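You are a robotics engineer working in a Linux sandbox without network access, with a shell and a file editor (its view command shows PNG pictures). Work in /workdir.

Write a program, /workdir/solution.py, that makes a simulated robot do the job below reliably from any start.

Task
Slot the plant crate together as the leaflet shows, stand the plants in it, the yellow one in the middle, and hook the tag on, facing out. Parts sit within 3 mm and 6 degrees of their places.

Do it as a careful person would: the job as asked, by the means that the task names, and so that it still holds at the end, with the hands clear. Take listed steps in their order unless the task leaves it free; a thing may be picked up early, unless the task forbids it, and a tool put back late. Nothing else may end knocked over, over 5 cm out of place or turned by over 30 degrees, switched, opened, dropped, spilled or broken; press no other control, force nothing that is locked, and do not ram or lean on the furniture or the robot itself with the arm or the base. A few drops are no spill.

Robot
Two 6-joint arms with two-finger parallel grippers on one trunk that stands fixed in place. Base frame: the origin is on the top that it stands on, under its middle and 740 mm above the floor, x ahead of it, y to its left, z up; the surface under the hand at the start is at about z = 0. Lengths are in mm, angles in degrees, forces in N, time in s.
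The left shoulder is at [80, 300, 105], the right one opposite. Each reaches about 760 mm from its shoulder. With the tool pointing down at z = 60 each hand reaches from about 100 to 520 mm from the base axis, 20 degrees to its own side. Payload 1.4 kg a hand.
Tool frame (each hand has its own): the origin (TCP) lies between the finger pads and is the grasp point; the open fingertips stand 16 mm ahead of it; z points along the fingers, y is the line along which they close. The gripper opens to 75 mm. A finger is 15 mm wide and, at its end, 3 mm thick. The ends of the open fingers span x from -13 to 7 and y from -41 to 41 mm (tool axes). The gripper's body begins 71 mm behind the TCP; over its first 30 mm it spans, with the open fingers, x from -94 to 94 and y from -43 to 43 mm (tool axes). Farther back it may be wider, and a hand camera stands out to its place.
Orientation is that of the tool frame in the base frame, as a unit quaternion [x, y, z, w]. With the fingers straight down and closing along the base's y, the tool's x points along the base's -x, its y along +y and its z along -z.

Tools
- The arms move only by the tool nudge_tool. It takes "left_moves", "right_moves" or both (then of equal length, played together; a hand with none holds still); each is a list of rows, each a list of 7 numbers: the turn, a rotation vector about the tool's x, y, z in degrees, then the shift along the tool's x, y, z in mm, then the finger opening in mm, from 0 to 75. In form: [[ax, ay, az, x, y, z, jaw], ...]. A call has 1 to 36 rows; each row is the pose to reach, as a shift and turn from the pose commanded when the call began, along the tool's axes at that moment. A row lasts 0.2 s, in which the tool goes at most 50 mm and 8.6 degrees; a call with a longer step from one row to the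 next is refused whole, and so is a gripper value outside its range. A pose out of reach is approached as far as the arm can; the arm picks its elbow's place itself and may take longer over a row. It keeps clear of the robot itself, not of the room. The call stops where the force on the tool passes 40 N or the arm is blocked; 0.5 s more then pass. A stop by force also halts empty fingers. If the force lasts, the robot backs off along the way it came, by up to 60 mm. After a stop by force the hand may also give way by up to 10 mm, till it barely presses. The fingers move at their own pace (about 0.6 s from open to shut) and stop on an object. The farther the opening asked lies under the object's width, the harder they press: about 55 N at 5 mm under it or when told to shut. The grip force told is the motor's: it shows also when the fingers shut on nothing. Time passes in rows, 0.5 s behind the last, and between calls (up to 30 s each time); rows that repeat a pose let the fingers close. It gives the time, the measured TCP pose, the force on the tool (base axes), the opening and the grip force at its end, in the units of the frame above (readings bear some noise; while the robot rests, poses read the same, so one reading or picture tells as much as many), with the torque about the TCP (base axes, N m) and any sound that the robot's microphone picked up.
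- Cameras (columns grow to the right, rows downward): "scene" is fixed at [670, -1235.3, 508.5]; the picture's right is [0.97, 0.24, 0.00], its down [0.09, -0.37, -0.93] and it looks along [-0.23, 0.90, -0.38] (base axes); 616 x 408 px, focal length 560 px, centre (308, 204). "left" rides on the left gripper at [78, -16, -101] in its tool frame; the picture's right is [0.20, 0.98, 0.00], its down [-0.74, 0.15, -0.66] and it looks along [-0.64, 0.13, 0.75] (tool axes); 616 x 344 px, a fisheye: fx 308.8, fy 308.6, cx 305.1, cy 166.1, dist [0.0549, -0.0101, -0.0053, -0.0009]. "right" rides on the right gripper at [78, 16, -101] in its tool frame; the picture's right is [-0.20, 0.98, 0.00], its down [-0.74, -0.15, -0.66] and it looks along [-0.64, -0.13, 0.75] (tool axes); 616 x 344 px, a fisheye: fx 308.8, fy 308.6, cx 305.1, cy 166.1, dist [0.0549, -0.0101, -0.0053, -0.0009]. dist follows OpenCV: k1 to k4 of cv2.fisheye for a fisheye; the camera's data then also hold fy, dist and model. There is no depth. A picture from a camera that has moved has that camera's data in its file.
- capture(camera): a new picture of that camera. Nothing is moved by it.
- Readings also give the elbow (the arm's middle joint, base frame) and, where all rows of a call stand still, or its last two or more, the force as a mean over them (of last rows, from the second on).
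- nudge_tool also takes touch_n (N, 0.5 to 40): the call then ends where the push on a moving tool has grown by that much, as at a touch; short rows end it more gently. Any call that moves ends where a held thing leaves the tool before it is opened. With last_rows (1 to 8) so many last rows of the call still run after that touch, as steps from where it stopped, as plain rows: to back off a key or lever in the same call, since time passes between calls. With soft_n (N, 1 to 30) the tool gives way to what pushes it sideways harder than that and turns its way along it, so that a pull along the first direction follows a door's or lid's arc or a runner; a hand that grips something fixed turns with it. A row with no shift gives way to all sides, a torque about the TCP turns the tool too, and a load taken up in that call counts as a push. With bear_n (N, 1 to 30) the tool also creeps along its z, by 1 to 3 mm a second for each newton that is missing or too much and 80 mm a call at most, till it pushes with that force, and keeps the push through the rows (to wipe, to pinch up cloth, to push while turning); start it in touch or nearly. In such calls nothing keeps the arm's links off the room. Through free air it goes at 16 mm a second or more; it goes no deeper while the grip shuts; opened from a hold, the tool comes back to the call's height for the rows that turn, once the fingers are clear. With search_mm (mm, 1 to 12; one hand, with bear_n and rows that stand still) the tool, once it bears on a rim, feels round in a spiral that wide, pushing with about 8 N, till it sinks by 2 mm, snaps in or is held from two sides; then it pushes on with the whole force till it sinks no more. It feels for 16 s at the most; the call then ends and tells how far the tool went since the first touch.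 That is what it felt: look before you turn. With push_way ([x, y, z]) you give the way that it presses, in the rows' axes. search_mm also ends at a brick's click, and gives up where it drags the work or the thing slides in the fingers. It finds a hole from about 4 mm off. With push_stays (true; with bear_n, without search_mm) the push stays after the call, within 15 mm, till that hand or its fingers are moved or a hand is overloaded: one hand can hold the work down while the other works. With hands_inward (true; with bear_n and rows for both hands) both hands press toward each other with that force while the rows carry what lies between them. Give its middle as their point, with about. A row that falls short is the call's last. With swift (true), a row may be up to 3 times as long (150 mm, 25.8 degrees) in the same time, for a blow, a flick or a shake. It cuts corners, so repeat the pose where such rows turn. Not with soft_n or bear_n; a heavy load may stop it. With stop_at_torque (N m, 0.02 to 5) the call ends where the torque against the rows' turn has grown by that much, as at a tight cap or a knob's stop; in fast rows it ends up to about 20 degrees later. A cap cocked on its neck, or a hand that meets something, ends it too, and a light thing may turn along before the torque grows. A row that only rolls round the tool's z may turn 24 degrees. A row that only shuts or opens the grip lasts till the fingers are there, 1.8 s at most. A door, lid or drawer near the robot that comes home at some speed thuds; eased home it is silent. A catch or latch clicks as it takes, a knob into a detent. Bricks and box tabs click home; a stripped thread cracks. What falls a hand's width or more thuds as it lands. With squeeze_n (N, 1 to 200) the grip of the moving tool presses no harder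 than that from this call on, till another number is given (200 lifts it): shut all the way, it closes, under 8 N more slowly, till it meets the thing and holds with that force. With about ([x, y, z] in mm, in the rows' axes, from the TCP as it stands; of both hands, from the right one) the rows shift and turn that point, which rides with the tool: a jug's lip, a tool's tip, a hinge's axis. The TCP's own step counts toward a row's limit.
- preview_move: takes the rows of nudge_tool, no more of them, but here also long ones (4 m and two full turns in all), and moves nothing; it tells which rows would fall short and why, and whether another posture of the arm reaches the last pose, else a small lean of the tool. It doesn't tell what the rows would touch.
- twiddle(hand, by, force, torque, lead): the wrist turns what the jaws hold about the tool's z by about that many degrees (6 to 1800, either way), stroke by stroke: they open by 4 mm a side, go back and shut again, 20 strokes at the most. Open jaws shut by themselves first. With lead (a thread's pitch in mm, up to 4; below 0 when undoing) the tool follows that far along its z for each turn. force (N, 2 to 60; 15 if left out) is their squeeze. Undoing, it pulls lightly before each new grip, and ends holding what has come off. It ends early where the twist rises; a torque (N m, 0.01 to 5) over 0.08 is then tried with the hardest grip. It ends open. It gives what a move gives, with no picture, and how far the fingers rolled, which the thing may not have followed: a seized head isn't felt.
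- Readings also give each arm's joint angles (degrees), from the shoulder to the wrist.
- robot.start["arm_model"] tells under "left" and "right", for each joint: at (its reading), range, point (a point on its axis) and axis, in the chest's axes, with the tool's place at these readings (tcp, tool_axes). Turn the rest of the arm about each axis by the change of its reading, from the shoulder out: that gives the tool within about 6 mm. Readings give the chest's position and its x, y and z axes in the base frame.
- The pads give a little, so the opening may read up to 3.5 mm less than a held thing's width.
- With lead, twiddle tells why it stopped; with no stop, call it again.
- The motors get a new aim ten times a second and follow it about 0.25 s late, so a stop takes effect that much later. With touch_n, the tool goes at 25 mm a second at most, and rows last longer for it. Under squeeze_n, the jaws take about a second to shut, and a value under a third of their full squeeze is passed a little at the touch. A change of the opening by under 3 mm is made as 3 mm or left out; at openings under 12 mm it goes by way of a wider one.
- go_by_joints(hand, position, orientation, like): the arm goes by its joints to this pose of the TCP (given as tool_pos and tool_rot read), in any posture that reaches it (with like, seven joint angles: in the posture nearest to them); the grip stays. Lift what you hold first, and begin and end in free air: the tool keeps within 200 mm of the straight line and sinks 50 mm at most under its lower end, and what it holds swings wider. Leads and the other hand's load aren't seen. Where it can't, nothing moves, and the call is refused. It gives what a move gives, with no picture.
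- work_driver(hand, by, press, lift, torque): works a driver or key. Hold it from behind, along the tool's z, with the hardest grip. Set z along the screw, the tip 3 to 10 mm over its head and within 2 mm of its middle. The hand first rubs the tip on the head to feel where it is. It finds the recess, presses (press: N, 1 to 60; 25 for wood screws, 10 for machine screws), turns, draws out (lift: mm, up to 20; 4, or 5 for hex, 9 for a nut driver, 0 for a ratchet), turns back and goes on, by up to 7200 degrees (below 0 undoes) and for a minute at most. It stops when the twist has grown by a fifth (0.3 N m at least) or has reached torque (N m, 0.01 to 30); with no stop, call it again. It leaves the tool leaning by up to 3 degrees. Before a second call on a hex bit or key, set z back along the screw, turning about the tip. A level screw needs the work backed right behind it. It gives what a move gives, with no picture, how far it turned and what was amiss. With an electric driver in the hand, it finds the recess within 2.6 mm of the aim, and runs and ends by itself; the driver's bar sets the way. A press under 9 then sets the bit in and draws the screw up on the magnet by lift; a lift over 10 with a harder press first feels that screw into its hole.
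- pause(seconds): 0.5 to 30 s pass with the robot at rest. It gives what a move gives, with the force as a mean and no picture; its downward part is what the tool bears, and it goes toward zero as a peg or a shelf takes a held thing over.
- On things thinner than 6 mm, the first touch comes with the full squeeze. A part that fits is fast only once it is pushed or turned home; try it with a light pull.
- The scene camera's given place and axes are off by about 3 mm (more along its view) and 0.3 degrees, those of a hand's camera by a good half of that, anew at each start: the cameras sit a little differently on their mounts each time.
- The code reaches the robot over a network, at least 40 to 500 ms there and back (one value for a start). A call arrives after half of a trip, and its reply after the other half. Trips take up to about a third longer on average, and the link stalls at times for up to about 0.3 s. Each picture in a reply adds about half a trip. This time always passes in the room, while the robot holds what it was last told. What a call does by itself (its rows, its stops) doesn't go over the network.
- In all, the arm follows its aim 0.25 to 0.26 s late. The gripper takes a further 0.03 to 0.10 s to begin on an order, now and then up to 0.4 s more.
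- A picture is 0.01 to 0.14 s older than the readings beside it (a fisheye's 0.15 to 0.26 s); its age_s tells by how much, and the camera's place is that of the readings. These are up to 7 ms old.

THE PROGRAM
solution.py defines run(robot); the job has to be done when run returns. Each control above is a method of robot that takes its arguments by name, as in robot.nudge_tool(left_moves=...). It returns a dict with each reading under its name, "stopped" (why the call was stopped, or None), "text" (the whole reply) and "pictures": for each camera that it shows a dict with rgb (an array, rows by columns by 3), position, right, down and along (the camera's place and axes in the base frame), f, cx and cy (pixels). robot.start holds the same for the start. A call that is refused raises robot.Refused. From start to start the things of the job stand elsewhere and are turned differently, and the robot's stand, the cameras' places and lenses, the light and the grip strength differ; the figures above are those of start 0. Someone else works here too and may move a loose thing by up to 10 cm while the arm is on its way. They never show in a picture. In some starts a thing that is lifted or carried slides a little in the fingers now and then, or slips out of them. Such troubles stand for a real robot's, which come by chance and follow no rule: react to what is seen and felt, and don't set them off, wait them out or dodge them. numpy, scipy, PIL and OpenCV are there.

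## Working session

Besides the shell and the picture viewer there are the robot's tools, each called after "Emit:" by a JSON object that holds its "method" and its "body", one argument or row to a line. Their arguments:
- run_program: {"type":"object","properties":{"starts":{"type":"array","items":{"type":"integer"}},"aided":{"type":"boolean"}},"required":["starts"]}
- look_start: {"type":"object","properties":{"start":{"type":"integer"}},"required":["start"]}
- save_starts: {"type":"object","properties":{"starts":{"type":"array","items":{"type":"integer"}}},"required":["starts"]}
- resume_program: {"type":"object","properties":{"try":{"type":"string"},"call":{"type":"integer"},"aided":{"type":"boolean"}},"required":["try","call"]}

Start 0 reads:
time: 0.0
left_tool_pos: [397.1, 297.1, 123.0]
left_tool_rot: [-0.001, 1.0, 0.0, -0.007]
left_contact_force: [-1.0, 0.2, 0.2]
left_moment: [-0.03, 0.0, 0.0]
left_width: 74.9
left_gripper_force: 0.2
left_joint angles: [0.4, 25.3, 0.0, 74.1, 81.4, 90.0, 0.5]
left_elbow: [193.0, 299.0, 344.2]
right_tool_pos: [188.8, -627.9, 121.2]
right_tool_rot: [0.001, 1.0, -0.007, -0.001]
right_contact_force: [0.1, -0.8, 0.1]
right_moment: [-0.03, 0.01, 0.01]
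right_width: 74.9
right_gripper_force: 0.0
right_joint angles: [-62.0, 21.3, 0.0, 80.1, 77.9, 90.5, -61.9]
right_elbow: [114.0, -402.1, 351.0]
chest position: [-0.1, -0.0, 105.1]
chest axes: [[1.0, 0.0, 0.0], [0.0, 1.0, 0.0], [0.0, 0.0, 1.0]]
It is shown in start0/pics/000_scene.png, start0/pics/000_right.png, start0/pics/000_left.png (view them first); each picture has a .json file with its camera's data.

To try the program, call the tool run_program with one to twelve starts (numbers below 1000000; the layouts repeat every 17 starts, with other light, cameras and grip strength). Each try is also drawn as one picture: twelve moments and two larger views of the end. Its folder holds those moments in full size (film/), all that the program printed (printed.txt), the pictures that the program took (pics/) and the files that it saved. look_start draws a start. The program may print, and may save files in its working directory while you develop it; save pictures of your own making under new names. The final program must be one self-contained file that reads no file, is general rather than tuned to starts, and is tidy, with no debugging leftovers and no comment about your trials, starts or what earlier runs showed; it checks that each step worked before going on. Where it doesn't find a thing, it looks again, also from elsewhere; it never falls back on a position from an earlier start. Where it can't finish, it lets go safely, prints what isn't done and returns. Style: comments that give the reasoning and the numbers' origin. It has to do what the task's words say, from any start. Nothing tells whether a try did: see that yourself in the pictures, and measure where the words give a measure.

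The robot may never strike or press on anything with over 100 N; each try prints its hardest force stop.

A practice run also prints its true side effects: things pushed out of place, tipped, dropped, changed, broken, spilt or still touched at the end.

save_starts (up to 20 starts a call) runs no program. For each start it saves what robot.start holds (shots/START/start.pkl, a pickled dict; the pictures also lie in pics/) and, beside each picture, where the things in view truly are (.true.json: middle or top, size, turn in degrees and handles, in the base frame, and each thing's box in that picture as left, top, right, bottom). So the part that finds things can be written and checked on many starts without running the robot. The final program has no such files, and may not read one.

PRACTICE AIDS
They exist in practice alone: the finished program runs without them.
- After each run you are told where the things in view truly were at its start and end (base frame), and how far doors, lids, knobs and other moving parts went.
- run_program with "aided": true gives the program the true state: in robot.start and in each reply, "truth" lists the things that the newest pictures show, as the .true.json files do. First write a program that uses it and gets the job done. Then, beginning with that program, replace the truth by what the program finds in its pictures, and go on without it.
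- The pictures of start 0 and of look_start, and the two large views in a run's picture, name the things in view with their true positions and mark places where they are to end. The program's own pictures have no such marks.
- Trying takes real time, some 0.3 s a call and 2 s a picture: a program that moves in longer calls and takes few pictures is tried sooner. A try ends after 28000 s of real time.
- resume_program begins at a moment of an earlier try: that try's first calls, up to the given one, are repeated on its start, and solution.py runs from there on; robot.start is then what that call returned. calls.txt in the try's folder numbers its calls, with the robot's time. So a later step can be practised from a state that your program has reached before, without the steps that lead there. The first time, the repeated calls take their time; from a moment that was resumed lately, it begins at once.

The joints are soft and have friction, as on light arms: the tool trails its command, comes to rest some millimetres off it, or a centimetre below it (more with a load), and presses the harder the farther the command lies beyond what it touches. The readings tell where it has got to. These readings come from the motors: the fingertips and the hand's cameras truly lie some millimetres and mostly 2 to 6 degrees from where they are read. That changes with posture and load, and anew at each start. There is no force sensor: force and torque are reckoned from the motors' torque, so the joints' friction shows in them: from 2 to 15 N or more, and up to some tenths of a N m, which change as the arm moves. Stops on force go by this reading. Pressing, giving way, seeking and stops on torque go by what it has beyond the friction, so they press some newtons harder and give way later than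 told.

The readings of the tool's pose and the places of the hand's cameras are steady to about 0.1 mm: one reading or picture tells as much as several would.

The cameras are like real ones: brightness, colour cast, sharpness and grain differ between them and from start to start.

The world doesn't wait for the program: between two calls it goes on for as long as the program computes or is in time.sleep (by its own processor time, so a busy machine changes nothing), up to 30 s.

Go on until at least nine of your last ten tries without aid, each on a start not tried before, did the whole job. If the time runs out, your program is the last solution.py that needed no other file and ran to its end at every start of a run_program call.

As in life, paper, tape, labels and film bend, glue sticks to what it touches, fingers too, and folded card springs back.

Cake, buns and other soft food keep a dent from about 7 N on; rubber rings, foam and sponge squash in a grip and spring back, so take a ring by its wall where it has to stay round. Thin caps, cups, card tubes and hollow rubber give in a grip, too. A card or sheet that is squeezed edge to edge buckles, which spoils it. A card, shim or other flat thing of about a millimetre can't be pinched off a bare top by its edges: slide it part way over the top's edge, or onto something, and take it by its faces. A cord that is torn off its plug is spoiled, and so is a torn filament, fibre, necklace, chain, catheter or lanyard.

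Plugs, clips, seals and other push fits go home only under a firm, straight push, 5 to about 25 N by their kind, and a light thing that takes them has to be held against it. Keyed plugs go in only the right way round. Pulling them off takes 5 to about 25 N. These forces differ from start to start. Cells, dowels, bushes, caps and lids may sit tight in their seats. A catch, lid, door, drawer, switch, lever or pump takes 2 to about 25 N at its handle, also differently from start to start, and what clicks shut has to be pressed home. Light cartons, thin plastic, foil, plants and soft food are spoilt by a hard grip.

```bash
cd /workdir; ls -laR . | head -50; cat start0/pics/*.json; nproc; free -g; python3 -V
```

```text
.:
total 16
drwxr-xr-x  4 agent agent 4096 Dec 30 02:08 .
drwxr-xr-x 22 root  root  4096 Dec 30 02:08 ..
drwxr-xr-x  2 agent agent 4096 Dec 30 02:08 pics
drwxr-xr-x  3 agent agent 4096 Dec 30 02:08 start0

./pics:
total 8
drwxr-xr-x 2 agent agent 4096 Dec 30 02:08 .
drwxr-xr-x 4 agent agent 4096 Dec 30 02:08 ..

./start0:
total 12
drwxr-xr-x 3 agent agent 4096 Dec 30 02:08 .
drwxr-xr-x 4 agent agent 4096 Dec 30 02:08 ..
drwxr-xr-x 2 agent agent 4096 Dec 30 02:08 pics

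./start0/pics:
total 1028
drwxr-xr-x 2 agent agent   4096 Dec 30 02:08 .
drwxr-xr-x 3 agent agent   4096 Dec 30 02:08 ..
-rw-r--r-- 1 agent agent    273 Jan  1  1970 000_left.json
-rw-r--r-- 1 agent agent 309966 Jan  1  1970 000_left.png
-rw-r--r-- 1 agent agent    274 Jan  1  1970 000_right.json
-rw-r--r-- 1 agent agent 254453 Jan  1  1970 000_right.png
-rw-r--r-- 1 agent agent    194 Jan  1  1970 000_scene.json
-rw-r--r-- 1 agent agent 461035 Jan  1  1970 000_scene.png
{"position": [320.7, 280.8, 225.4], "right": [-0.2047, 0.9788, 0.0038], "down": [0.7472, 0.1538, 0.6465], "along": [0.6322, 0.1351, -0.7629], "f": 308.8, "cx": 305.1, "cy": 166.1, "fy": 308.6, "dist": [0.0549, -0.0101, -0.0053, -0.0009], "model": "fisheye", "age_s": 0.217}{"position": [112.0, -610.0, 222.3], "right": [0.204, 0.9789, -0.0129], "down": [0.7397, -0.1455, 0.657], "along": [0.6412, -0.1436, -0.7538], "f": 308.8, "cx": 305.1, "cy": 166.1, "fy": 308.6, "dist": [0.0549, -0.0101, -0.0053, -0.0009], "model": "fisheye", "age_s": 0.232}{"position": [670.0, -1235.3, 508.5], "right": [0.9698, 0.2439, 0.0], "down": [0.0927, -0.3686, -0.925], "along": [-0.2256, 0.897, -0.3801], "f": 560.5, "cx": 308.0, "cy": 204.0, "age_s": 0.095}2
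               total        used        free      shared  buff/cache   available
Mem:               3           0           3           0           0           3
Swap:              0           0           0
Python 3.13.15
```

View /workdir/start0/pics/000_scene.png

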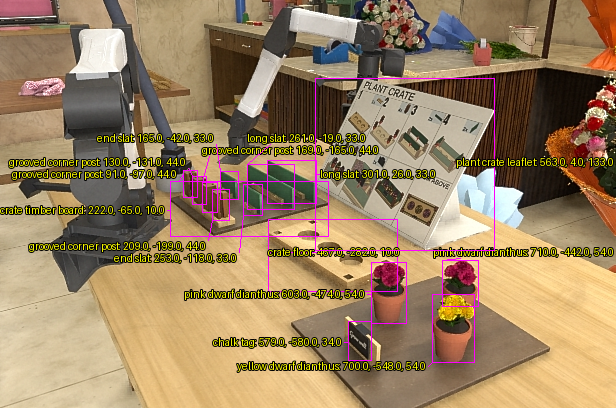

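View /workdir/start0/pics/000_right.png

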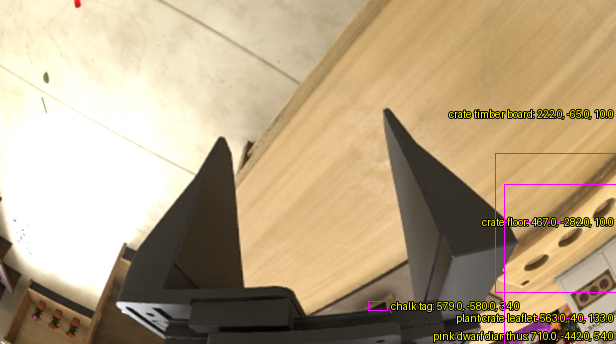

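View /workdir/start0/pics/000_left.png

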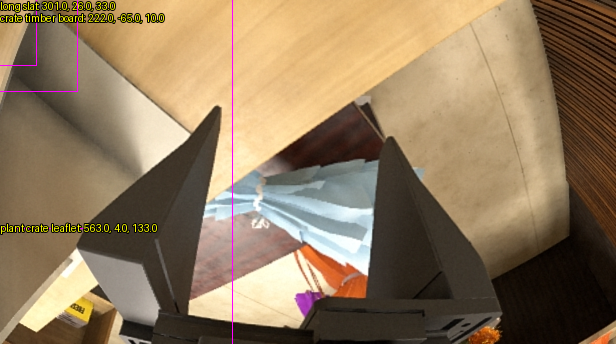

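Emit:
{"method": "save_starts", "body": {
  "starts": [0,1,2,3,4,5,6,7,8,9,10,11,12,13,14,15,16]
}}

```text
shots/0: start.pkl, pics/000_scene.true.json, pics/000_right.true.json, pics/000_left.true.json
shots/1: start.pkl, pics/000_scene.true.json, pics/000_right.true.json, pics/000_left.true.json
shots/2: start.pkl, pics/000_scene.true.json, pics/000_right.true.json, pics/000_left.true.json
shots/3: start.pkl, pics/000_scene.true.json, pics/000_right.true.json, pics/000_left.true.json
shots/4: start.pkl, pics/000_scene.true.json, pics/000_right.true.json, pics/000_left.true.json
shots/5: start.pkl, pics/000_scene.true.json, pics/000_right.true.json, pics/000_left.true.json
shots/6: start.pkl, pics/000_scene.true.json, pics/000_right.true.json, pics/000_left.true.json
shots/7: start.pkl, pics/000_scene.true.json, pics/000_right.true.json, pics/000_left.true.json
shots/8: start.pkl, pics/000_scene.true.json, pics/000_right.true.json, pics/000_left.true.json
shots/9: start.pkl, pics/000_scene.true.json, pics/000_right.true.json, pics/000_left.true.json
shots/10: start.pkl, pics/000_scene.true.json, pics/000_right.true.json, pics/000_left.true.json
shots/11: start.pkl, pics/000_scene.true.json, pics/000_right.true.json, pics/000_left.true.json
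shots/12: start.pkl, pics/000_scene.true.json, pics/000_right.true.json, pics/000_left.true.json
shots/13: start.pkl, pics/000_scene.true.json, pics/000_right.true.json, pics/000_left.true.json
shots/14: start.pkl, pics/000_scene.true.json, pics/000_right.true.json, pics/000_left.true.json
shots/15: start.pkl, pics/000_scene.true.json, pics/000_right.true.json, pics/000_left.true.json
shots/16: start.pkl, pics/000_scene.true.json, pics/000_right.true.json, pics/000_left.true.json
```

```bash
cd /workdir; ls -R shots | head -40; cat shots/0/pics/*scene.true.json; pip list 2>/dev/null
```

```text
shots:
0
1
10
11
12
13
14
15
16
2
3
4
5
6
7
8
9

shots/0:
pics
start.pkl

shots/0/pics:
000_left.json
000_left.png
000_left.true.json
000_right.json
000_right.png
000_right.true.json
000_scene.json
000_scene.png
000_scene.true.json

shots/1:
pics
start.pkl

shots/1/pics:
000_left.json
{"time_s": 0.0, "things": [{"name": "crate floor", "centre": [467.0, -282.0, 10.0], "size": [252.0, 118.0, 20.0], "yaw": -39.0, "tilt": 0, "foot_top_z": [0.0, 20.0], "box": [268, 219, 397, 291]}, {"name": "grooved corner post", "centre": [91.0, -97.0, 44.0], "size": [24.0, 24.0, 69.0], "yaw": -41.0, "tilt": 0, "foot_top_z": [9.0, 78.0], "box": [183, 170, 197, 197]}, {"name": "grooved corner post", "centre": [130.0, -131.0, 44.0], "size": [24.0, 24.0, 69.0], "yaw": 49.0, "tilt": 0, "foot_top_z": [9.0, 78.0], "box": [192, 176, 206, 204]}, {"name": "grooved corner post", "centre": [169.0, -165.0, 44.0], "size": [24.0, 24.0, 69.0], "yaw": 49.0, "tilt": 0, "foot_top_z": [9.0, 78.0], "box": [202, 182, 217, 212]}, {"name": "grooved corner post", "centre": [209.0, -199.0, 44.0], "size": [24.0, 24.0, 69.0], "yaw": -41.0, "tilt": 0, "foot_top_z": [9.0, 78.0], "box": [212, 189, 229, 220]}, {"name": "long slat",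 "centre": [301.0, 26.0, 33.0], "size": [210.0, 6.0, 50.0], "yaw": -41.0, "tilt": 0, "foot_top_z": [8.0, 58.0], "box": [267, 160, 316, 203]}, {"name": "long slat", "centre": [261.0, -19.0, 33.0], "size": [210.0, 6.0, 50.0], "yaw": -41.0, "tilt": 0, "foot_top_z": [8.0, 58.0], "box": [247, 164, 294, 209]}, {"name": "end slat", "centre": [165.0, -42.0, 33.0], "size": [76.0, 6.0, 50.0], "yaw": -41.0, "tilt": 0, "foot_top_z": [8.0, 58.0], "box": [220, 171, 238, 199]}, {"name": "end slat", "centre": [253.0, -118.0, 33.0], "size": [76.0, 6.0, 50.0], "yaw": -41.0, "tilt": 0, "foot_top_z": [8.0, 58.0], "box": [243, 184, 262, 215]}, {"name": "pink dwarf dianthus", "centre": [603.0, -474.0, 54.0], "size": [53.0, 53.0, 91.0], "yaw": 44.0, "tilt": 0, "foot_top_z": [8.0, 99.0], "box": [371, 262, 406, 323]}, {"name": "yellow dwarf dianthus", "centre": [700.0, -548.0, 54.0], "size": [53.0, 53.0, 91.0], "yaw": 114.0, "tilt": 0, "foot_top_z": [8.0, 99.0], "box": [432, 294, 474, 362]}, {"name": "pink dwarf dianthus", "centre": [710.0, -442.0, 54.0], "size": [53.0, 53.0, 91.0], "yaw": -176.0, "tilt": 0, "foot_top_z": [8.0, 99.0], "box": [442, 260, 478, 306]}, {"name": "chalk tag", "centre": [579.0, -580.0, 34.0], "size": [50.0, 14.0, 34.0], "yaw": -46.0, "tilt": 1, "foot_top_z": [17.0, 51.0], "box": [348, 321, 371, 360]}, {"name": "plant crate leaflet", "centre": [563.0, 4.0, 133.0], "size": [420.0, 193.0, 265.0], "yaw": -45.0, "tilt": 0, "foot_top_z": [0.0, 265.0], "box": [315, 78, 494, 250]}, {"name": "crate timber board", "centre": [222.0, -65.0, 10.0], "size": [240.0, 300.0, 20.0], "yaw": -41.0, "tilt": 0, "foot_top_z": [0.0, 20.0], "box": [170, 181, 328, 236]}]}
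```

```bash
cd /workdir; python3 -c "
import pickle,json
import numpy as np, cv2, scipy, PIL
print(np.__version__, cv2.__version__, scipy.__version__, PIL.__version__)
s=pickle.load(open('shots/0/start.pkl','rb'))
for k,v in s.items():
    if k=='pictures':
        for c,p in v.items(): print(c,{a:(b if a!='rgb' else b.shape) for a,b in p.items()})
    else: print(k,v)
"
python3 -c "
import matplotlib" ; python3 -c "import torch"; python3 -c "import numba"; python3 -c "import sklearn"; which gcc g++ cc
python3 - <<'E'
import json
for i in range(17):
    t=json.load(open(f'/workdir/shots/{i}/pics/000_scene.true.json'))
    c=json.load(open(f'/workdir/shots/{i}/pics/000_scene.json'))
    print('---',i,c)
    for h in t['things']: print('  ',h['name'],h['centre'],h['size'],h['yaw'],h['tilt'],{k:v for k,v in h.items() if k not in('name','centre','size','yaw','tilt','box','foot_top_z')})
E
```

```text
2.3.5 4.12.0 1.16.1 12.3.0
stopped None
text time: 0.0
left_tool_pos: [397.1, 297.1, 123.0]
left_tool_rot: [-0.001, 1.0, 0.0, -0.007]
left_contact_force: [-1.0, 0.2, 0.2]
left_moment: [-0.03, 0.0, 0.0]
left_width: 74.9
left_gripper_force: 0.2
left_joint angles: [0.4, 25.3, 0.0, 74.1, 81.4, 90.0, 0.5]
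left_elbow: [193.0, 299.0, 344.2]
right_tool_pos: [188.8, -627.9, 121.2]
right_tool_rot: [0.001, 1.0, -0.007, -0.001]
right_contact_force: [0.1, -0.8, 0.1]
right_moment: [-0.03, 0.01, 0.01]
right_width: 74.9
right_gripper_force: 0.0
right_joint angles: [-62.0, 21.3, 0.0, 80.1, 77.9, 90.5, -61.9]
right_elbow: [114.0, -402.1, 351.0]
chest position: [-0.1, -0.0, 105.1]
chest axes: [[1.0, 0.0, 0.0], [0.0, 1.0, 0.0], [0.0, 0.0, 1.0]]
time 0.0
left_tool_pos [397.1, 297.1, 123.0]
left_tool_rot [-0.001, 1.0, 0.0, -0.007]
left_contact_force [-1.0, 0.2, 0.2]
left_moment [-0.03, 0.0, 0.0]
left_width 74.9
left_gripper_force 0.2
left_joint angles [0.4, 25.3, 0.0, 74.1, 81.4, 90.0, 0.5]
left_elbow [193.0, 299.0, 344.2]
right_tool_pos [188.8, -627.9, 121.2]
right_tool_rot [0.001, 1.0, -0.007, -0.001]
right_contact_force [0.1, -0.8, 0.1]
right_moment [-0.03, 0.01, 0.01]
right_width 74.9
right_gripper_force 0.0
right_joint angles [-62.0, 21.3, 0.0, 80.1, 77.9, 90.5, -61.9]
right_elbow [114.0, -402.1, 351.0]
chest position [-0.1, -0.0, 105.1]
chest axes [[1.0, 0.0, 0.0], [0.0, 1.0, 0.0], [0.0, 0.0, 1.0]]
scene {'position': array([  670. , -1235.3,   508.5]), 'right': array([0.9698, 0.2439, 0.    ]), 'down': array([ 0.0927, -0.3686, -0.925 ]), 'along': array([-0.2256,  0.897 , -0.3801]), 'f': 560.5, 'cx': 308.0, 'cy': 204.0, 'age_s': 0.095, 'rgb': (408, 616, 3)}
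right {'position': array([ 112. , -610. ,  222.3]), 'right': array([ 0.204 ,  0.9789, -0.0129]), 'down': array([ 0.7397, -0.1455,  0.657 ]), 'along': array([ 0.6412, -0.1436, -0.7538]), 'f': 308.8, 'cx': 305.1, 'cy': 166.1, 'fy': 308.6, 'dist': array([ 0.0549, -0.0101, -0.0053, -0.0009]), 'model': 'fisheye', 'age_s': 0.232, 'rgb': (344, 616, 3)}
left {'position': array([320.7, 280.8, 225.4]), 'right': array([-0.2047,  0.9788,  0.0038]), 'down': array([0.7472, 0.1538, 0.6465]), 'along': array([ 0.6322,  0.1351, -0.7629]), 'f': 308.8, 'cx': 305.1, 'cy': 166.1, 'fy': 308.6, 'dist': array([ 0.0549, -0.0101, -0.0053, -0.0009]), 'model': 'fisheye', 'age_s': 0.217, 'rgb': (344, 616, 3)}
arm_model {'left': {'at': [0.41, 25.28, 0.0, 74.12, 81.38, 89.97, 0.47], 'range': [[-148.0, 173.0], [-88.0, 118.0], [0.0, 0.0], [2.0, 175.0], [-88.0, 88.0], [2.0, 178.0], [-118.0, 118.0]], 'point': [[60.0, 300.0, -40.9], [80.0, 299.8, 0.0], [80.0, 299.8, 0.0], [192.7, 299.0, 238.7], [444.2, 297.2, 257.9], [482.7, 297.0, 183.4], [442.8, 297.2, 148.6]], 'axis': [[0.0, 0.0, -1.0], [0.0071, 1.0, 0.0], [0.0, 0.0, 0.0], [0.0071, 1.0, 0.0], [0.0071, 1.0, 0.0], [0.9999, -0.0071, -0.0136], [0.0136, 0.0005, 0.9999]], 'slides': [False, False, False, False, False, False, False], 'tcp': [397.0, 297.1, 18.2], 'tool_axes': [[-0.9999, -0.001, 0.0136], [-0.001, 1.0, -0.0005], [-0.0136, -0.0005, -0.9999]]}, 'right': {'at': [-62.01, 21.32, 0.0, 80.06, 77.94, 90.46, -61.89], 'range': [[-148.0, 173.0], [-88.0, 118.0], [0.0, 0.0], [2.0, 175.0], [-88.0, 88.0], [2.0, 178.0], [-118.0, 118.0]], 'point': [[60.0, -300.0, -40.9], [69.4, -317.6, 0.0], [69.4, -317.6, 0.0], [114.5, -402.4, 246.0], [232.7, -625.0, 256.4], [251.6, -660.6, 182.9], [233.0, -626.2, 147.1]], 'axis': [[0.0, 0.0, 1.0], [0.8831, 0.4693, 0.0], [0.0, 0.0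, 0.0], [0.8831, 0.4693, 0.0], [0.8831, 0.4693, 0.0], [-0.4692, 0.883, -0.0117], [-0.0016, -0.0142, -0.9999]], 'slides': [False, False, False, False, False, False, False], 'tcp': [188.8, -628.0, 16.2], 'tool_axes': [[-1.0, 0.0021, 0.0016], [0.0021, 0.9999, -0.0142], [-0.0016, -0.0142, -0.9999]]}}
--- 0 {'position': [670.0, -1235.3, 508.5], 'right': [0.9698, 0.2439, 0.0], 'down': [0.0927, -0.3686, -0.925], 'along': [-0.2256, 0.897, -0.3801], 'f': 560.5, 'cx': 308.0, 'cy': 204.0, 'age_s': 0.095}
   crate floor [467.0, -282.0, 10.0] [252.0, 118.0, 20.0] -39.0 0 {}
   grooved corner post [91.0, -97.0, 44.0] [24.0, 24.0, 69.0] -41.0 0 {}
   grooved corner post [130.0, -131.0, 44.0] [24.0, 24.0, 69.0] 49.0 0 {}
   grooved corner post [169.0, -165.0, 44.0] [24.0, 24.0, 69.0] 49.0 0 {}
   grooved corner post [209.0, -199.0, 44.0] [24.0, 24.0, 69.0] -41.0 0 {}
   long slat [301.0, 26.0, 33.0] [210.0, 6.0, 50.0] -41.0 0 {}
   long slat [261.0, -19.0, 33.0] [210.0, 6.0, 50.0] -41.0 0 {}
   end slat [165.0, -42.0, 33.0] [76.0, 6.0, 50.0] -41.0 0 {}
   end slat [253.0, -118.0, 33.0] [76.0, 6.0, 50.0] -41.0 0 {}
   pink dwarf dianthus [603.0, -474.0, 54.0] [53.0, 53.0, 91.0] 44.0 0 {}
   yellow dwarf dianthus [700.0, -548.0, 54.0] [53.0, 53.0, 91.0] 114.0 0 {}
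   pink dwarf dianthus [710.0, -442.0, 54.0] [53.0, 53.0, 91.0] -176.0 0 {}
   chalk tag [579.0, -580.0, 34.0] [50.0, 14.0, 34.0] -46.0 1 {}
   plant crate leaflet [563.0, 4.0, 133.0] [420.0, 193.0, 265.0] -45.0 0 {}
   crate timber board [222.0, -65.0, 10.0] [240.0, 300.0, 20.0] -41.0 0 {}
--- 1 {'position': [429.5, -1518.2, 470.1], 'right': [0.9995, 0.0318, 0.0], 'down': [0.0081, -0.2549, -0.9669], 'along': [-0.0307, 0.9665, -0.255], 'f': 560.5, 'cx': 308.0, 'cy': 204.0, 'age_s': 0.076}
   crate floor [445.0, -216.0, 10.0] [252.0, 118.0, 20.0] -47.0 0 {}
   grooved corner post [113.0, -43.0, 44.0] [24.0, 24.0, 69.0] -44.0 0 {}
   grooved corner post [150.0, -79.0, 44.0] [24.0, 24.0, 69.0] 46.0 0 {}
   grooved corner post [188.0, -116.0, 44.0] [24.0, 24.0, 69.0] 46.0 0 {}
   grooved corner post [225.0, -152.0, 44.0] [24.0, 24.0, 69.0] -44.0 0 {}
   long slat [330.0, 67.0, 33.0] [210.0, 6.0, 50.0] -44.0 0 {}
   long slat [288.0, 24.0, 33.0] [210.0, 6.0, 50.0] -44.0 0 {}
   end slat [190.0, 7.0, 33.0] [76.0, 6.0, 50.0] -44.0 0 {}
   end slat [273.0, -74.0, 33.0] [76.0, 6.0, 50.0] -44.0 0 {}
   pink dwarf dianthus [613.0, -401.0, 54.0] [53.0, 53.0, 91.0] 63.0 0 {}
   yellow dwarf dianthus [730.0, -437.0, 54.0] [53.0, 53.0, 91.0] 133.0 0 {}
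   pink dwarf dianthus [703.0, -334.0, 54.0] [53.0, 53.0, 91.0] -157.0 0 {}
   chalk tag [627.0, -508.0, 34.0] [50.0, 14.0, 34.0] -27.0 1 {}
   crate plant board [671.0, -419.0, 24.0] [240.0, 300.0, 48.0] -27.0 0 {}
   crate timber board [246.0, -19.0, 10.0] [240.0, 300.0, 20.0] -44.0 0 {}
   plant crate leaflet [654.0, 17.0, 133.0] [420.0, 193.0, 265.0] -45.0 0 {}
--- 2 {'position': [856.8, -1490.6, 539.9], 'right': [0.9254, 0.379, 0.0], 'down': [0.1184, -0.289, -0.95], 'along': [-0.36, 0.8791, -0.3123], 'f': 560.5, 'cx': 308.0, 'cy': 204.0, 'age_s': 0.07}
   crate floor [374.0, -328.0, 10.0] [252.0, 118.0, 20.0] -28.0 0 {}
   grooved corner post [93.0, -64.0, 44.0] [24.0, 24.0, 69.0] -51.0 0 {}
   grooved corner post [126.0, -105.0, 44.0] [24.0, 24.0, 69.0] 39.0 0 {}
   grooved corner post [159.0, -145.0, 44.0] [24.0, 24.0, 69.0] 39.0 0 {}
   grooved corner post [192.0, -185.0, 44.0] [24.0, 24.0, 69.0] -51.0 0 {}
   long slat [321.0, 20.0, 33.0] [210.0, 6.0, 50.0] -51.0 0 {}
   long slat [274.0, -18.0, 33.0] [210.0, 6.0, 50.0] -51.0 0 {}
   end slat [176.0, -23.0, 33.0] [76.0, 6.0, 50.0] -51.0 0 {}
   end slat [249.0, -113.0, 33.0] [76.0, 6.0, 50.0] -51.0 0 {}
   pink dwarf dianthus [607.0, -462.0, 54.0] [53.0, 53.0, 91.0] 58.0 0 {}
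   yellow dwarf dianthus [719.0, -509.0, 54.0] [53.0, 53.0, 91.0] 128.0 0 {}
   pink dwarf dianthus [702.0, -404.0, 54.0] [53.0, 53.0, 91.0] -162.0 0 {}
   chalk tag [610.0, -570.0, 34.0] [50.0, 14.0, 34.0] -32.0 1 {}
   crate timber board [228.0, -55.0, 10.0] [240.0, 300.0, 20.0] -51.0 0 {}
   crate plant board [663.0, -485.0, 24.0] [240.0, 300.0, 48.0] -32.0 0 {}
   plant crate leaflet [666.0, -63.0, 133.0] [420.0, 193.0, 265.0] -46.0 0 {}
--- 3 {'position': [757.3, -1567.6, 376.3], 'right': [0.9579, 0.2871, 0.0], 'down': [0.0531, -0.1771, -0.9828], 'along': [-0.2822, 0.9414, -0.1849], 'f': 560.5, 'cx': 308.0, 'cy': 204.0, 'age_s': 0.019}
   crate floor [451.0, -292.0, 10.0] [252.0, 118.0, 20.0] -34.0 0 {}
   grooved corner post [96.0, -86.0, 44.0] [24.0, 24.0, 69.0] -48.0 0 {}
   grooved corner post [130.0, -125.0, 44.0] [24.0, 24.0, 69.0] 42.0 0 {}
   grooved corner post [165.0, -164.0, 44.0] [24.0, 24.0, 69.0] 42.0 0 {}
   grooved corner post [200.0, -203.0, 44.0] [24.0, 24.0, 69.0] -48.0 0 {}
   long slat [320.0, 8.0, 33.0] [210.0, 6.0, 50.0] -48.0 0 {}
   long slat [275.0, -32.0, 33.0] [210.0, 6.0, 50.0] -48.0 0 {}
   end slat [176.0, -41.0, 33.0] [76.0, 6.0, 50.0] -48.0 0 {}
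   end slat [253.0, -128.0, 33.0] [76.0, 6.0, 50.0] -48.0 0 {}
   pink dwarf dianthus [596.0, -471.0, 54.0] [53.0, 53.0, 91.0] 49.0 0 {}
   yellow dwarf dianthus [700.0, -534.0, 54.0] [53.0, 53.0, 91.0] 119.0 0 {}
   pink dwarf dianthus [699.0, -428.0, 54.0] [53.0, 53.0, 91.0] -171.0 0 {}
   chalk tag [583.0, -579.0, 34.0] [50.0, 14.0, 34.0] -41.0 1 {}
   crate timber board [230.0, -71.0, 10.0] [240.0, 300.0, 20.0] -48.0 0 {}
   plant crate leaflet [677.0, -95.0, 133.0] [420.0, 193.0, 265.0] -40.0 0 {}
   crate plant board [648.0, -503.0, 24.0] [240.0, 300.0, 48.0] -41.0 0 {}
--- 4 {'position': [-800.1, 353.1, 387.8], 'right': [-0.418, -0.9084, 0.0], 'down': [-0.158, 0.0727, -0.9848], 'along': [0.8946, -0.4117, -0.1739], 'f': 560.5, 'cx': 308.0, 'cy': 204.0, 'age_s': 0.057}
   crate floor [465.0, -197.0, 10.0] [252.0, 118.0, 20.0] -43.0 0 {}
   grooved corner post [145.0, -81.0, 44.0] [24.0, 24.0, 69.0] 46.0 0 {}
   grooved corner post [183.0, -117.0, 44.0] [24.0, 24.0, 69.0] 46.0 0 {}
   grooved corner post [220.0, -153.0, 44.0] [24.0, 24.0, 69.0] -44.0 0 {}
   long slat [323.0, 67.0, 33.0] [210.0, 6.0, 50.0] -44.0 0 {}
   long slat [281.0, 23.0, 33.0] [210.0, 6.0, 50.0] -44.0 0 {}
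   end slat [184.0, 6.0, 33.0] [76.0, 6.0, 50.0] -44.0 0 {}
   end slat [268.0, -74.0, 33.0] [76.0, 6.0, 50.0] -44.0 0 {}
   pink dwarf dianthus [601.0, -393.0, 54.0] [53.0, 53.0, 91.0] 56.0 0 {}
   yellow dwarf dianthus [711.0, -444.0, 54.0] [53.0, 53.0, 91.0] 126.0 0 {}
   pink dwarf dianthus [698.0, -339.0, 54.0] [53.0, 53.0, 91.0] -164.0 0 {}
   chalk tag [600.0, -501.0, 34.0] [50.0, 14.0, 34.0] -34.0 1 {}
   crate plant board [656.0, -419.0, 24.0] [240.0, 300.0, 48.0] -34.0 0 {}
   plant crate leaflet [548.0, 84.0, 133.0] [420.0, 193.0, 265.0] -49.0 0 {}
   crate timber board [240.0, -20.0, 10.0] [240.0, 300.0, 20.0] -44.0 0 {}
--- 5 {'position': [662.5, -1514.8, 648.3], 'right': [0.9709, 0.2394, 0.0], 'down': [0.0974, -0.3949, -0.9135], 'along': [-0.2187, 0.887, -0.4067], 'f': 560.5, 'cx': 308.0, 'cy': 204.0, 'age_s': 0.048}
   crate floor [409.0, -272.0, 10.0] [252.0, 118.0, 20.0] -59.0 0 {}
   grooved corner post [85.0, -69.0, 44.0] [24.0, 24.0, 69.0] -45.0 0 {}
   grooved corner post [122.0, -105.0, 44.0] [24.0, 24.0, 69.0] 45.0 0 {}
   grooved corner post [159.0, -142.0, 44.0] [24.0, 24.0, 69.0] 45.0 0 {}
   grooved corner post [195.0, -179.0, 44.0] [24.0, 24.0, 69.0] -45.0 0 {}
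   long slat [303.0, 39.0, 33.0] [210.0, 6.0, 50.0] -45.0 0 {}
   long slat [260.0, -4.0, 33.0] [210.0, 6.0, 50.0] -45.0 0 {}
   end slat [163.0, -19.0, 33.0] [76.0, 6.0, 50.0] -45.0 0 {}
   end slat [245.0, -101.0, 33.0] [76.0, 6.0, 50.0] -45.0 0 {}
   pink dwarf dianthus [613.0, -445.0, 54.0] [53.0, 53.0, 91.0] 32.0 0 {}
   yellow dwarf dianthus [693.0, -537.0, 54.0] [53.0, 53.0, 91.0] 102.0 0 {}
   pink dwarf dianthus [725.0, -435.0, 54.0] [53.0, 53.0, 91.0] 172.0 0 {}
   chalk tag [568.0, -544.0, 34.0] [50.0, 14.0, 34.0] -58.0 1 {}
   crate timber board [218.0, -46.0, 10.0] [240.0, 300.0, 20.0] -45.0 0 {}
   crate plant board [653.0, -491.0, 24.0] [240.0, 300.0, 48.0] -58.0 0 {}
   plant crate leaflet [655.0, -54.0, 133.0] [420.0, 193.0, 265.0] -43.0 0 {}
--- 6 {'position': [579.9, -1273.2, 422.1], 'right': [0.9787, 0.2055, 0.0], 'down': [0.0618, -0.2941, -0.9538], 'along': [-0.196, 0.9334, -0.3005], 'f': 560.5, 'cx': 308.0, 'cy': 204.0, 'age_s': 0.12}
   crate floor [422.0, -243.0, 10.0] [252.0, 118.0, 20.0] -17.0 0 {}
   grooved corner post [81.0, -81.0, 44.0] [24.0, 24.0, 69.0] -42.0 0 {}
   grooved corner post [119.0, -116.0, 44.0] [24.0, 24.0, 69.0] 48.0 0 {}
   grooved corner post [158.0, -151.0, 44.0] [24.0, 24.0, 69.0] 48.0 0 {}
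   grooved corner post [196.0, -186.0, 44.0] [24.0, 24.0, 69.0] -42.0 0 {}
   long slat [293.0, 37.0, 33.0] [210.0, 6.0, 50.0] -42.0 0 {}
   long slat [253.0, -8.0, 33.0] [210.0, 6.0, 50.0] -42.0 0 {}
   end slat [156.0, -28.0, 33.0] [76.0, 6.0, 50.0] -42.0 0 {}
   end slat [242.0, -106.0, 33.0] [76.0, 6.0, 50.0] -42.0 0 {}
   pink dwarf dianthus [594.0, -504.0, 54.0] [53.0, 53.0, 91.0] 71.0 0 {}
   yellow dwarf dianthus [714.0, -525.0, 54.0] [53.0, 53.0, 91.0] 141.0 0 {}
   pink dwarf dianthus [674.0, -427.0, 54.0] [53.0, 53.0, 91.0] -149.0 0 {}
   chalk tag [621.0, -609.0, 34.0] [50.0, 14.0, 34.0] -19.0 1 {}
   crate timber board [212.0, -52.0, 10.0] [240.0, 300.0, 20.0] -42.0 0 {}
   plant crate leaflet [643.0, -57.0, 133.0] [420.0, 193.0, 265.0] -48.0 0 {}
--- 7 {'position': [322.5, -1243.4, 380.5], 'right': [0.997, -0.0775, 0.0], 'down': [-0.02, -0.2573, -0.9661], 'along': [0.0749, 0.9632, -0.2581], 'f': 538.9, 'cx': 308.0, 'cy': 204.0, 'age_s': 0.104}
   crate floor [465.0, -273.0, 10.0] [252.0, 118.0, 20.0] -54.0 0 {}
   grooved corner post [109.0, -107.0, 44.0] [24.0, 24.0, 69.0] -44.0 0 {}
   grooved corner post [147.0, -143.0, 44.0] [24.0, 24.0, 69.0] 46.0 0 {}
   grooved corner post [184.0, -179.0, 44.0] [24.0, 24.0, 69.0] 46.0 0 {}
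   grooved corner post [222.0, -215.0, 44.0] [24.0, 24.0, 69.0] -44.0 0 {}
   long slat [324.0, 6.0, 33.0] [210.0, 6.0, 50.0] -44.0 0 {}
   long slat [283.0, -38.0, 33.0] [210.0, 6.0, 50.0] -44.0 0 {}
   end slat [186.0, -55.0, 33.0] [76.0, 6.0, 50.0] -44.0 0 {}
   end slat [269.0, -136.0, 33.0] [76.0, 6.0, 50.0] -44.0 0 {}
   pink dwarf dianthus [620.0, -456.0, 54.0] [53.0, 53.0, 91.0] 56.0 0 {}
   yellow dwarf dianthus [731.0, -506.0, 54.0] [53.0, 53.0, 91.0] 126.0 0 {}
   pink dwarf dianthus [717.0, -400.0, 54.0] [53.0, 53.0, 91.0] -164.0 0 {}
   chalk tag [620.0, -564.0, 34.0] [50.0, 14.0, 34.0] -34.0 1 {}
   crate timber board [241.0, -81.0, 10.0] [240.0, 300.0, 20.0] -44.0 0 {}
   plant crate leaflet [585.0, -13.0, 133.0] [420.0, 193.0, 265.0] -50.0 0 {}
   crate plant board [675.0, -481.0, 24.0] [240.0, 300.0, 48.0] -34.0 0 {}
--- 8 {'position': [646.0, -1164.3, 591.3], 'right': [0.9506, 0.3103, 0.0], 'down': [0.1531, -0.4689, -0.8699], 'along': [-0.27, 0.827, -0.4932], 'f': 560.5, 'cx': 308.0, 'cy': 204.0, 'age_s': 0.075}
   crate floor [401.0, -331.0, 10.0] [252.0, 118.0, 20.0] -51.0 0 {}
   grooved corner post [93.0, -103.0, 44.0] [24.0, 24.0, 69.0] -37.0 0 {}
   grooved corner post [134.0, -134.0, 44.0] [24.0, 24.0, 69.0] 53.0 0 {}
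   grooved corner post [176.0, -166.0, 44.0] [24.0, 24.0, 69.0] 53.0 0 {}
   grooved corner post [217.0, -197.0, 44.0] [24.0, 24.0, 69.0] -37.0 0 {}
   long slat [293.0, 34.0, 33.0] [210.0, 6.0, 50.0] -37.0 0 {}
   long slat [257.0, -14.0, 33.0] [210.0, 6.0, 50.0] -37.0 0 {}
   end slat [163.0, -43.0, 33.0] [76.0, 6.0, 50.0] -37.0 0 {}
   end slat [255.0, -113.0, 33.0] [76.0, 6.0, 50.0] -37.0 0 {}
   pink dwarf dianthus [607.0, -461.0, 54.0] [53.0, 53.0, 91.0] 33.0 0 {}
   yellow dwarf dianthus [690.0, -550.0, 54.0] [53.0, 53.0, 91.0] 103.0 0 {}
   pink dwarf dianthus [718.0, -448.0, 54.0] [53.0, 53.0, 91.0] 173.0 0 {}
   chalk tag [565.0, -561.0, 34.0] [50.0, 14.0, 34.0] -57.0 1 {}
   crate timber board [221.0, -62.0, 10.0] [240.0, 300.0, 20.0] -37.0 0 {}
   plant crate leaflet [654.0, -73.0, 133.0] [420.0, 193.0, 265.0] -44.0 0 {}
   crate plant board [648.0, -506.0, 24.0] [240.0, 300.0, 48.0] -57.0 0 {}
--- 9 {'position': [-1276.3, -3.8, 568.3], 'right': [-0.0906, -0.9959, 0.0], 'down': [-0.2433, 0.0221, -0.9697], 'along': [0.9657, -0.0878, -0.2443], 'f': 560.5, 'cx': 308.0, 'cy': 204.0, 'age_s': 0.109}
   crate floor [405.0, -281.0, 10.0] [252.0, 118.0, 20.0] -36.0 0 {}
   grooved corner post [82.0, -78.0, 44.0] [24.0, 24.0, 69.0] -51.0 0 {}
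   grooved corner post [115.0, -118.0, 44.0] [24.0, 24.0, 69.0] 39.0 0 {}
   grooved corner post [148.0, -158.0, 44.0] [24.0, 24.0, 69.0] 39.0 0 {}
   grooved corner post [181.0, -199.0, 44.0] [24.0, 24.0, 69.0] -51.0 0 {}
   long slat [310.0, 8.0, 33.0] [210.0, 6.0, 50.0] -51.0 0 {}
   long slat [263.0, -31.0, 33.0] [210.0, 6.0, 50.0] -51.0 0 {}
   end slat [164.0, -36.0, 33.0] [76.0, 6.0, 50.0] -51.0 0 {}
   end slat [238.0, -126.0, 33.0] [76.0, 6.0, 50.0] -51.0 0 {}
   pink dwarf dianthus [611.0, -458.0, 54.0] [53.0, 53.0, 91.0] 61.0 0 {}
   yellow dwarf dianthus [725.0, -500.0, 54.0] [53.0, 53.0, 91.0] 131.0 0 {}
   pink dwarf dianthus [703.0, -396.0, 54.0] [53.0, 53.0, 91.0] -159.0 0 {}
   chalk tag [619.0, -566.0, 34.0] [50.0, 14.0, 34.0] -29.0 1 {}
   crate timber board [217.0, -69.0, 10.0] [240.0, 300.0, 20.0] -51.0 0 {}
   crate plant board [668.0, -479.0, 24.0] [240.0, 300.0, 48.0] -29.0 0 {}
   plant crate leaflet [670.0, -59.0, 133.0] [420.0, 193.0, 265.0] -46.0 0 {}
--- 10 {'position': [467.9, -1250.6, 447.5], 'right': [0.9957, 0.0922, 0.0], 'down': [0.0294, -0.3176, -0.9478], 'along': [-0.0874, 0.9437, -0.319], 'f': 560.5, 'cx': 308.0, 'cy': 204.0, 'age_s': 0.027}
   crate floor [416.0, -321.0, 10.0] [252.0, 118.0, 20.0] -48.0 0 {}
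   grooved corner post [87.0, -78.0, 44.0] [24.0, 24.0, 69.0] -51.0 0 {}
   grooved corner post [119.0, -119.0, 44.0] [24.0, 24.0, 69.0] 39.0 0 {}
   grooved corner post [152.0, -160.0, 44.0] [24.0, 24.0, 69.0] 39.0 0 {}
   grooved corner post [184.0, -200.0, 44.0] [24.0, 24.0, 69.0] -51.0 0 {}
   long slat [315.0, 4.0, 33.0] [210.0, 6.0, 50.0] -51.0 0 {}
   long slat [268.0, -33.0, 33.0] [210.0, 6.0, 50.0] -51.0 0 {}
   end slat [170.0, -38.0, 33.0] [76.0, 6.0, 50.0] -51.0 0 {}
   end slat [242.0, -129.0, 33.0] [76.0, 6.0, 50.0] -51.0 0 {}
   pink dwarf dianthus [619.0, -459.0, 54.0] [53.0, 53.0, 91.0] 44.0 0 {}
   yellow dwarf dianthus [717.0, -531.0, 54.0] [53.0, 53.0, 91.0] 114.0 0 {}
   pink dwarf dianthus [726.0, -425.0, 54.0] [53.0, 53.0, 91.0] -176.0 0 {}
   chalk tag [596.0, -564.0, 34.0] [50.0, 14.0, 34.0] -46.0 1 {}
   crate timber board [221.0, -71.0, 10.0] [240.0, 300.0, 20.0] -51.0 0 {}
   plant crate leaflet [616.0, -27.0, 133.0] [420.0, 193.0, 265.0] -48.0 0 {}
   crate plant board [668.0, -495.0, 24.0] [240.0, 300.0, 48.0] -46.0 0 {}
--- 11 {'position': [525.7, -1261.0, 499.3], 'right': [0.9879, 0.155, 0.0], 'down': [0.0557, -0.3548, -0.9333], 'along': [-0.1446, 0.922, -0.3592], 'f': 560.5, 'cx': 308.0, 'cy': 204.0, 'age_s': 0.064}
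   crate floor [375.0, -339.0, 10.0] [252.0, 118.0, 20.0] -54.0 0 {}
   grooved corner post [100.0, -90.0, 44.0] [24.0, 24.0, 69.0] -48.0 0 {}
   grooved corner post [135.0, -129.0, 44.0] [24.0, 24.0, 69.0] 42.0 0 {}
   grooved corner post [169.0, -168.0, 44.0] [24.0, 24.0, 69.0] 42.0 0 {}
   grooved corner post [204.0, -207.0, 44.0] [24.0, 24.0, 69.0] -48.0 0 {}
   long slat [324.0, 5.0, 33.0] [210.0, 6.0, 50.0] -48.0 0 {}
   long slat [279.0, -35.0, 33.0] [210.0, 6.0, 50.0] -48.0 0 {}
   end slat [180.0, -45.0, 33.0] [76.0, 6.0, 50.0] -48.0 0 {}
   end slat [258.0, -132.0, 33.0] [76.0, 6.0, 50.0] -48.0 0 {}
   pink dwarf dianthus [622.0, -436.0, 54.0] [53.0, 53.0, 91.0] 35.0 0 {}
   yellow dwarf dianthus [707.0, -524.0, 54.0] [53.0, 53.0, 91.0] 105.0 0 {}
   pink dwarf dianthus [733.0, -421.0, 54.0] [53.0, 53.0, 91.0] 175.0 0 {}
   chalk tag [582.0, -537.0, 34.0] [50.0, 14.0, 34.0] -55.0 1 {}
   plant crate leaflet [594.0, -8.0, 133.0] [420.0, 193.0, 265.0] -49.0 0 {}
   crate timber board [234.0, -75.0, 10.0] [240.0, 300.0, 20.0] -48.0 0 {}
--- 12 {'position': [699.0, -1218.9, 362.0], 'right': [0.9407, 0.3392, 0.0], 'down': [0.0789, -0.2188, -0.9726], 'along': [-0.3299, 0.9149, -0.2326], 'f': 560.5, 'cx': 308.0, 'cy': 204.0, 'age_s': 0.095}
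   crate floor [384.0, -322.0, 10.0] [252.0, 118.0, 20.0] -62.0 0 {}
   grooved corner post [81.0, -77.0, 44.0] [24.0, 24.0, 69.0] -51.0 0 {}
   grooved corner post [114.0, -118.0, 44.0] [24.0, 24.0, 69.0] 39.0 0 {}
   grooved corner post [146.0, -158.0, 44.0] [24.0, 24.0, 69.0] 39.0 0 {}
   grooved corner post [179.0, -199.0, 44.0] [24.0, 24.0, 69.0] -51.0 0 {}
   long slat [310.0, 6.0, 33.0] [210.0, 6.0, 50.0] -51.0 0 {}
   long slat [263.0, -32.0, 33.0] [210.0, 6.0, 50.0] -51.0 0 {}
   end slat [164.0, -36.0, 33.0] [76.0, 6.0, 50.0] -51.0 0 {}
   end slat [237.0, -127.0, 33.0] [76.0, 6.0, 50.0] -51.0 0 {}
   pink dwarf dianthus [608.0, -453.0, 54.0] [53.0, 53.0, 91.0] 52.0 0 {}
   yellow dwarf dianthus [714.0, -511.0, 54.0] [53.0, 53.0, 91.0] 122.0 0 {}
   pink dwarf dianthus [709.0, -405.0, 54.0] [53.0, 53.0, 91.0] -168.0 0 {}
   chalk tag [599.0, -560.0, 34.0] [50.0, 14.0, 34.0] -38.0 1 {}
   crate timber board [216.0, -69.0, 10.0] [240.0, 300.0, 20.0] -51.0 0 {}
   plant crate leaflet [584.0, -16.0, 133.0] [420.0, 193.0, 265.0] -44.0 0 {}
   crate plant board [661.0, -482.0, 24.0] [240.0, 300.0, 48.0] -38.0 0 {}
--- 13 {'position': [-847.3, -385.8, 480.2], 'right': [0.1725, -0.985, 0.0], 'down': [-0.2512, -0.044, -0.9669], 'along': [0.9524, 0.1668, -0.255], 'f': 560.5, 'cx': 308.0, 'cy': 204.0, 'age_s': 0.047}
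   crate floor [407.0, -230.0, 10.0] [252.0, 118.0, 20.0] -45.0 0 {}
   grooved corner post [119.0, -37.0, 44.0] [24.0, 24.0, 69.0] -45.0 0 {}
   grooved corner post [155.0, -74.0, 44.0] [24.0, 24.0, 69.0] 45.0 0 {}
   grooved corner post [192.0, -111.0, 44.0] [24.0, 24.0, 69.0] 45.0 0 {}
   grooved corner post [229.0, -147.0, 44.0] [24.0, 24.0, 69.0] -45.0 0 {}
   long slat [336.0, 70.0, 33.0] [210.0, 6.0, 50.0] -45.0 0 {}
   long slat [294.0, 28.0, 33.0] [210.0, 6.0, 50.0] -45.0 0 {}
   end slat [196.0, 12.0, 33.0] [76.0, 6.0, 50.0] -45.0 0 {}
   end slat [278.0, -70.0, 33.0] [76.0, 6.0, 50.0] -45.0 0 {}
   pink dwarf dianthus [600.0, -382.0, 54.0] [53.0, 53.0, 91.0] 30.0 0 {}
   yellow dwarf dianthus [677.0, -476.0, 54.0] [53.0, 53.0, 91.0] 100.0 0 {}
   pink dwarf dianthus [711.0, -375.0, 54.0] [53.0, 53.0, 91.0] 170.0 0 {}
   chalk tag [552.0, -479.0, 34.0] [50.0, 14.0, 34.0] -60.0 1 {}
   plant crate leaflet [558.0, 86.0, 133.0] [420.0, 193.0, 265.0] -38.0 0 {}
   crate plant board [638.0, -429.0, 24.0] [240.0, 300.0, 48.0] -60.0 0 {}
   crate timber board [252.0, -14.0, 10.0] [240.0, 300.0, 20.0] -45.0 0 {}
--- 14 {'position': [-523.8, -211.4, 536.6], 'right': [0.0185, -0.9998, 0.0], 'down': [-0.4174, -0.0077, -0.9087], 'along': [0.9085, 0.0168, -0.4175], 'f': 507.6, 'cx': 308.0, 'cy': 204.0, 'age_s': 0.119}
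   crate floor [438.0, -296.0, 10.0] [252.0, 118.0, 20.0] -62.0 0 {}
   grooved corner post [95.0, -104.0, 44.0] [24.0, 24.0, 69.0] -45.0 0 {}
   grooved corner post [131.0, -141.0, 44.0] [24.0, 24.0, 69.0] 45.0 0 {}
   grooved corner post [167.0, -178.0, 44.0] [24.0, 24.0, 69.0] 45.0 0 {}
   grooved corner post [204.0, -215.0, 44.0] [24.0, 24.0, 69.0] -45.0 0 {}
   long slat [313.0, 2.0, 33.0] [210.0, 6.0, 50.0] -45.0 0 {}
   long slat [270.0, -40.0, 33.0] [210.0, 6.0, 50.0] -45.0 0 {}
   end slat [173.0, -55.0, 33.0] [76.0, 6.0, 50.0] -45.0 0 {}
   end slat [254.0, -138.0, 33.0] [76.0, 6.0, 50.0] -45.0 0 {}
   pink dwarf dianthus [604.0, -481.0, 54.0] [53.0, 53.0, 91.0] 42.0 0 {}
   yellow dwarf dianthus [700.0, -557.0, 54.0] [53.0, 53.0, 91.0] 112.0 0 {}
   pink dwarf dianthus [712.0, -451.0, 54.0] [53.0, 53.0, 91.0] -178.0 0 {}
   chalk tag [578.0, -586.0, 34.0] [50.0, 14.0, 34.0] -48.0 1 {}
   crate timber board [228.0, -82.0, 10.0] [240.0, 300.0, 20.0] -45.0 0 {}
   plant crate leaflet [651.0, -47.0, 133.0] [420.0, 193.0, 265.0] -43.0 0 {}
   crate plant board [652.0, -519.0, 24.0] [240.0, 300.0, 48.0] -48.0 0 {}
--- 15 {'position': [1036.1, -1400.2, 706.3], 'right': [0.8743, 0.4854, 0.0], 'down': [0.2037, -0.367, -0.9077], 'along': [-0.4406, 0.7936, -0.4197], 'f': 560.5, 'cx': 308.0, 'cy': 204.0, 'age_s': 0.072}
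   crate floor [418.0, -333.0, 10.0] [252.0, 118.0, 20.0] -47.0 0 {}
   grooved corner post [98.0, -63.0, 44.0] [24.0, 24.0, 69.0] -54.0 0 {}
   grooved corner post [128.0, -105.0, 44.0] [24.0, 24.0, 69.0] 36.0 0 {}
   grooved corner post [159.0, -147.0, 44.0] [24.0, 24.0, 69.0] 36.0 0 {}
   grooved corner post [189.0, -189.0, 44.0] [24.0, 24.0, 69.0] -54.0 0 {}
   long slat [330.0, 9.0, 33.0] [210.0, 6.0, 50.0] -54.0 0 {}
   long slat [281.0, -26.0, 33.0] [210.0, 6.0, 50.0] -54.0 0 {}
   end slat [182.0, -26.0, 33.0] [76.0, 6.0, 50.0] -54.0 0 {}
   end slat [250.0, -120.0, 33.0] [76.0, 6.0, 50.0] -54.0 0 {}
   pink dwarf dianthus [635.0, -435.0, 54.0] [53.0, 53.0, 91.0] 37.0 0 {}
   yellow dwarf dianthus [723.0, -519.0, 54.0] [53.0, 53.0, 91.0] 107.0 0 {}
   pink dwarf dianthus [745.0, -415.0, 54.0] [53.0, 53.0, 91.0] 177.0 0 {}
   chalk tag [599.0, -537.0, 34.0] [50.0, 14.0, 34.0] -53.0 1 {}
   crate timber board [233.0, -61.0, 10.0] [240.0, 300.0, 20.0] -54.0 0 {}
   plant crate leaflet [663.0, -58.0, 133.0] [420.0, 193.0, 265.0] -43.0 0 {}
--- 16 {'position': [727.3, -1189.3, 361.9], 'right': [0.9253, 0.3793, 0.0], 'down': [0.0965, -0.2354, -0.9671], 'along': [-0.3668, 0.8948, -0.2544], 'f': 560.5, 'cx': 308.0, 'cy': 204.0, 'age_s': 0.106}
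   crate floor [407.0, -301.0, 10.0] [252.0, 118.0, 20.0] -45.0 0 {}
   grooved corner post [110.0, -113.0, 44.0] [24.0, 24.0, 69.0] -41.0 0 {}
   grooved corner post [149.0, -148.0, 44.0] [24.0, 24.0, 69.0] 49.0 0 {}
   grooved corner post [188.0, -182.0, 44.0] [24.0, 24.0, 69.0] 49.0 0 {}
   grooved corner post [228.0, -216.0, 44.0] [24.0, 24.0, 69.0] -41.0 0 {}
   long slat [320.0, 8.0, 33.0] [210.0, 6.0, 50.0] -41.0 0 {}
   long slat [281.0, -37.0, 33.0] [210.0, 6.0, 50.0] -41.0 0 {}
   end slat [185.0, -59.0, 33.0] [76.0, 6.0, 50.0] -41.0 0 {}
   end slat [272.0, -135.0, 33.0] [76.0, 6.0, 50.0] -41.0 0 {}
   pink dwarf dianthus [585.0, -459.0, 54.0] [53.0, 53.0, 91.0] 57.0 0 {}
   yellow dwarf dianthus [697.0, -508.0, 54.0] [53.0, 53.0, 91.0] 127.0 0 {}
   pink dwarf dianthus [682.0, -403.0, 54.0] [53.0, 53.0, 91.0] -163.0 0 {}
   chalk tag [586.0, -567.0, 34.0] [50.0, 14.0, 34.0] -33.0 1 {}
   crate timber board [241.0, -82.0, 10.0] [240.0, 300.0, 20.0] -41.0 0 {}
   crate plant board [641.0, -484.0, 24.0] [240.0, 300.0, 48.0] -33.0 0 {}
   plant crate leaflet [626.0, -21.0, 133.0] [420.0, 193.0, 265.0] -47.0 0 {}Traceback (most recent call last):
  File "<string>", line 2, in <module>
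    import matplotlib
ModuleNotFoundError: No module named 'matplotlib'
Traceback (most recent call last):
  File "<string>", line 1, in <module>
    import torch
ModuleNotFoundError: No module named 'torch'
Traceback (most recent call last):
  File "<string>", line 1, in <module>
    import numba
ModuleNotFoundError: No module named 'numba'
Traceback (most recent call last):
  File "<string>", line 1, in <module>
    import sklearn
ModuleNotFoundError: No module named 'sklearn'
which: no gcc in (/usr/local/sbin:/usr/local/bin:/usr/sbin:/usr/bin:/sbin:/bin)
which: no g++ in (/usr/local/sbin:/usr/local/bin:/usr/sbin:/usr/bin:/sbin:/bin)
which: no cc in (/usr/local/sbin:/usr/local/bin:/usr/sbin:/usr/bin:/sbin:/bin)
```

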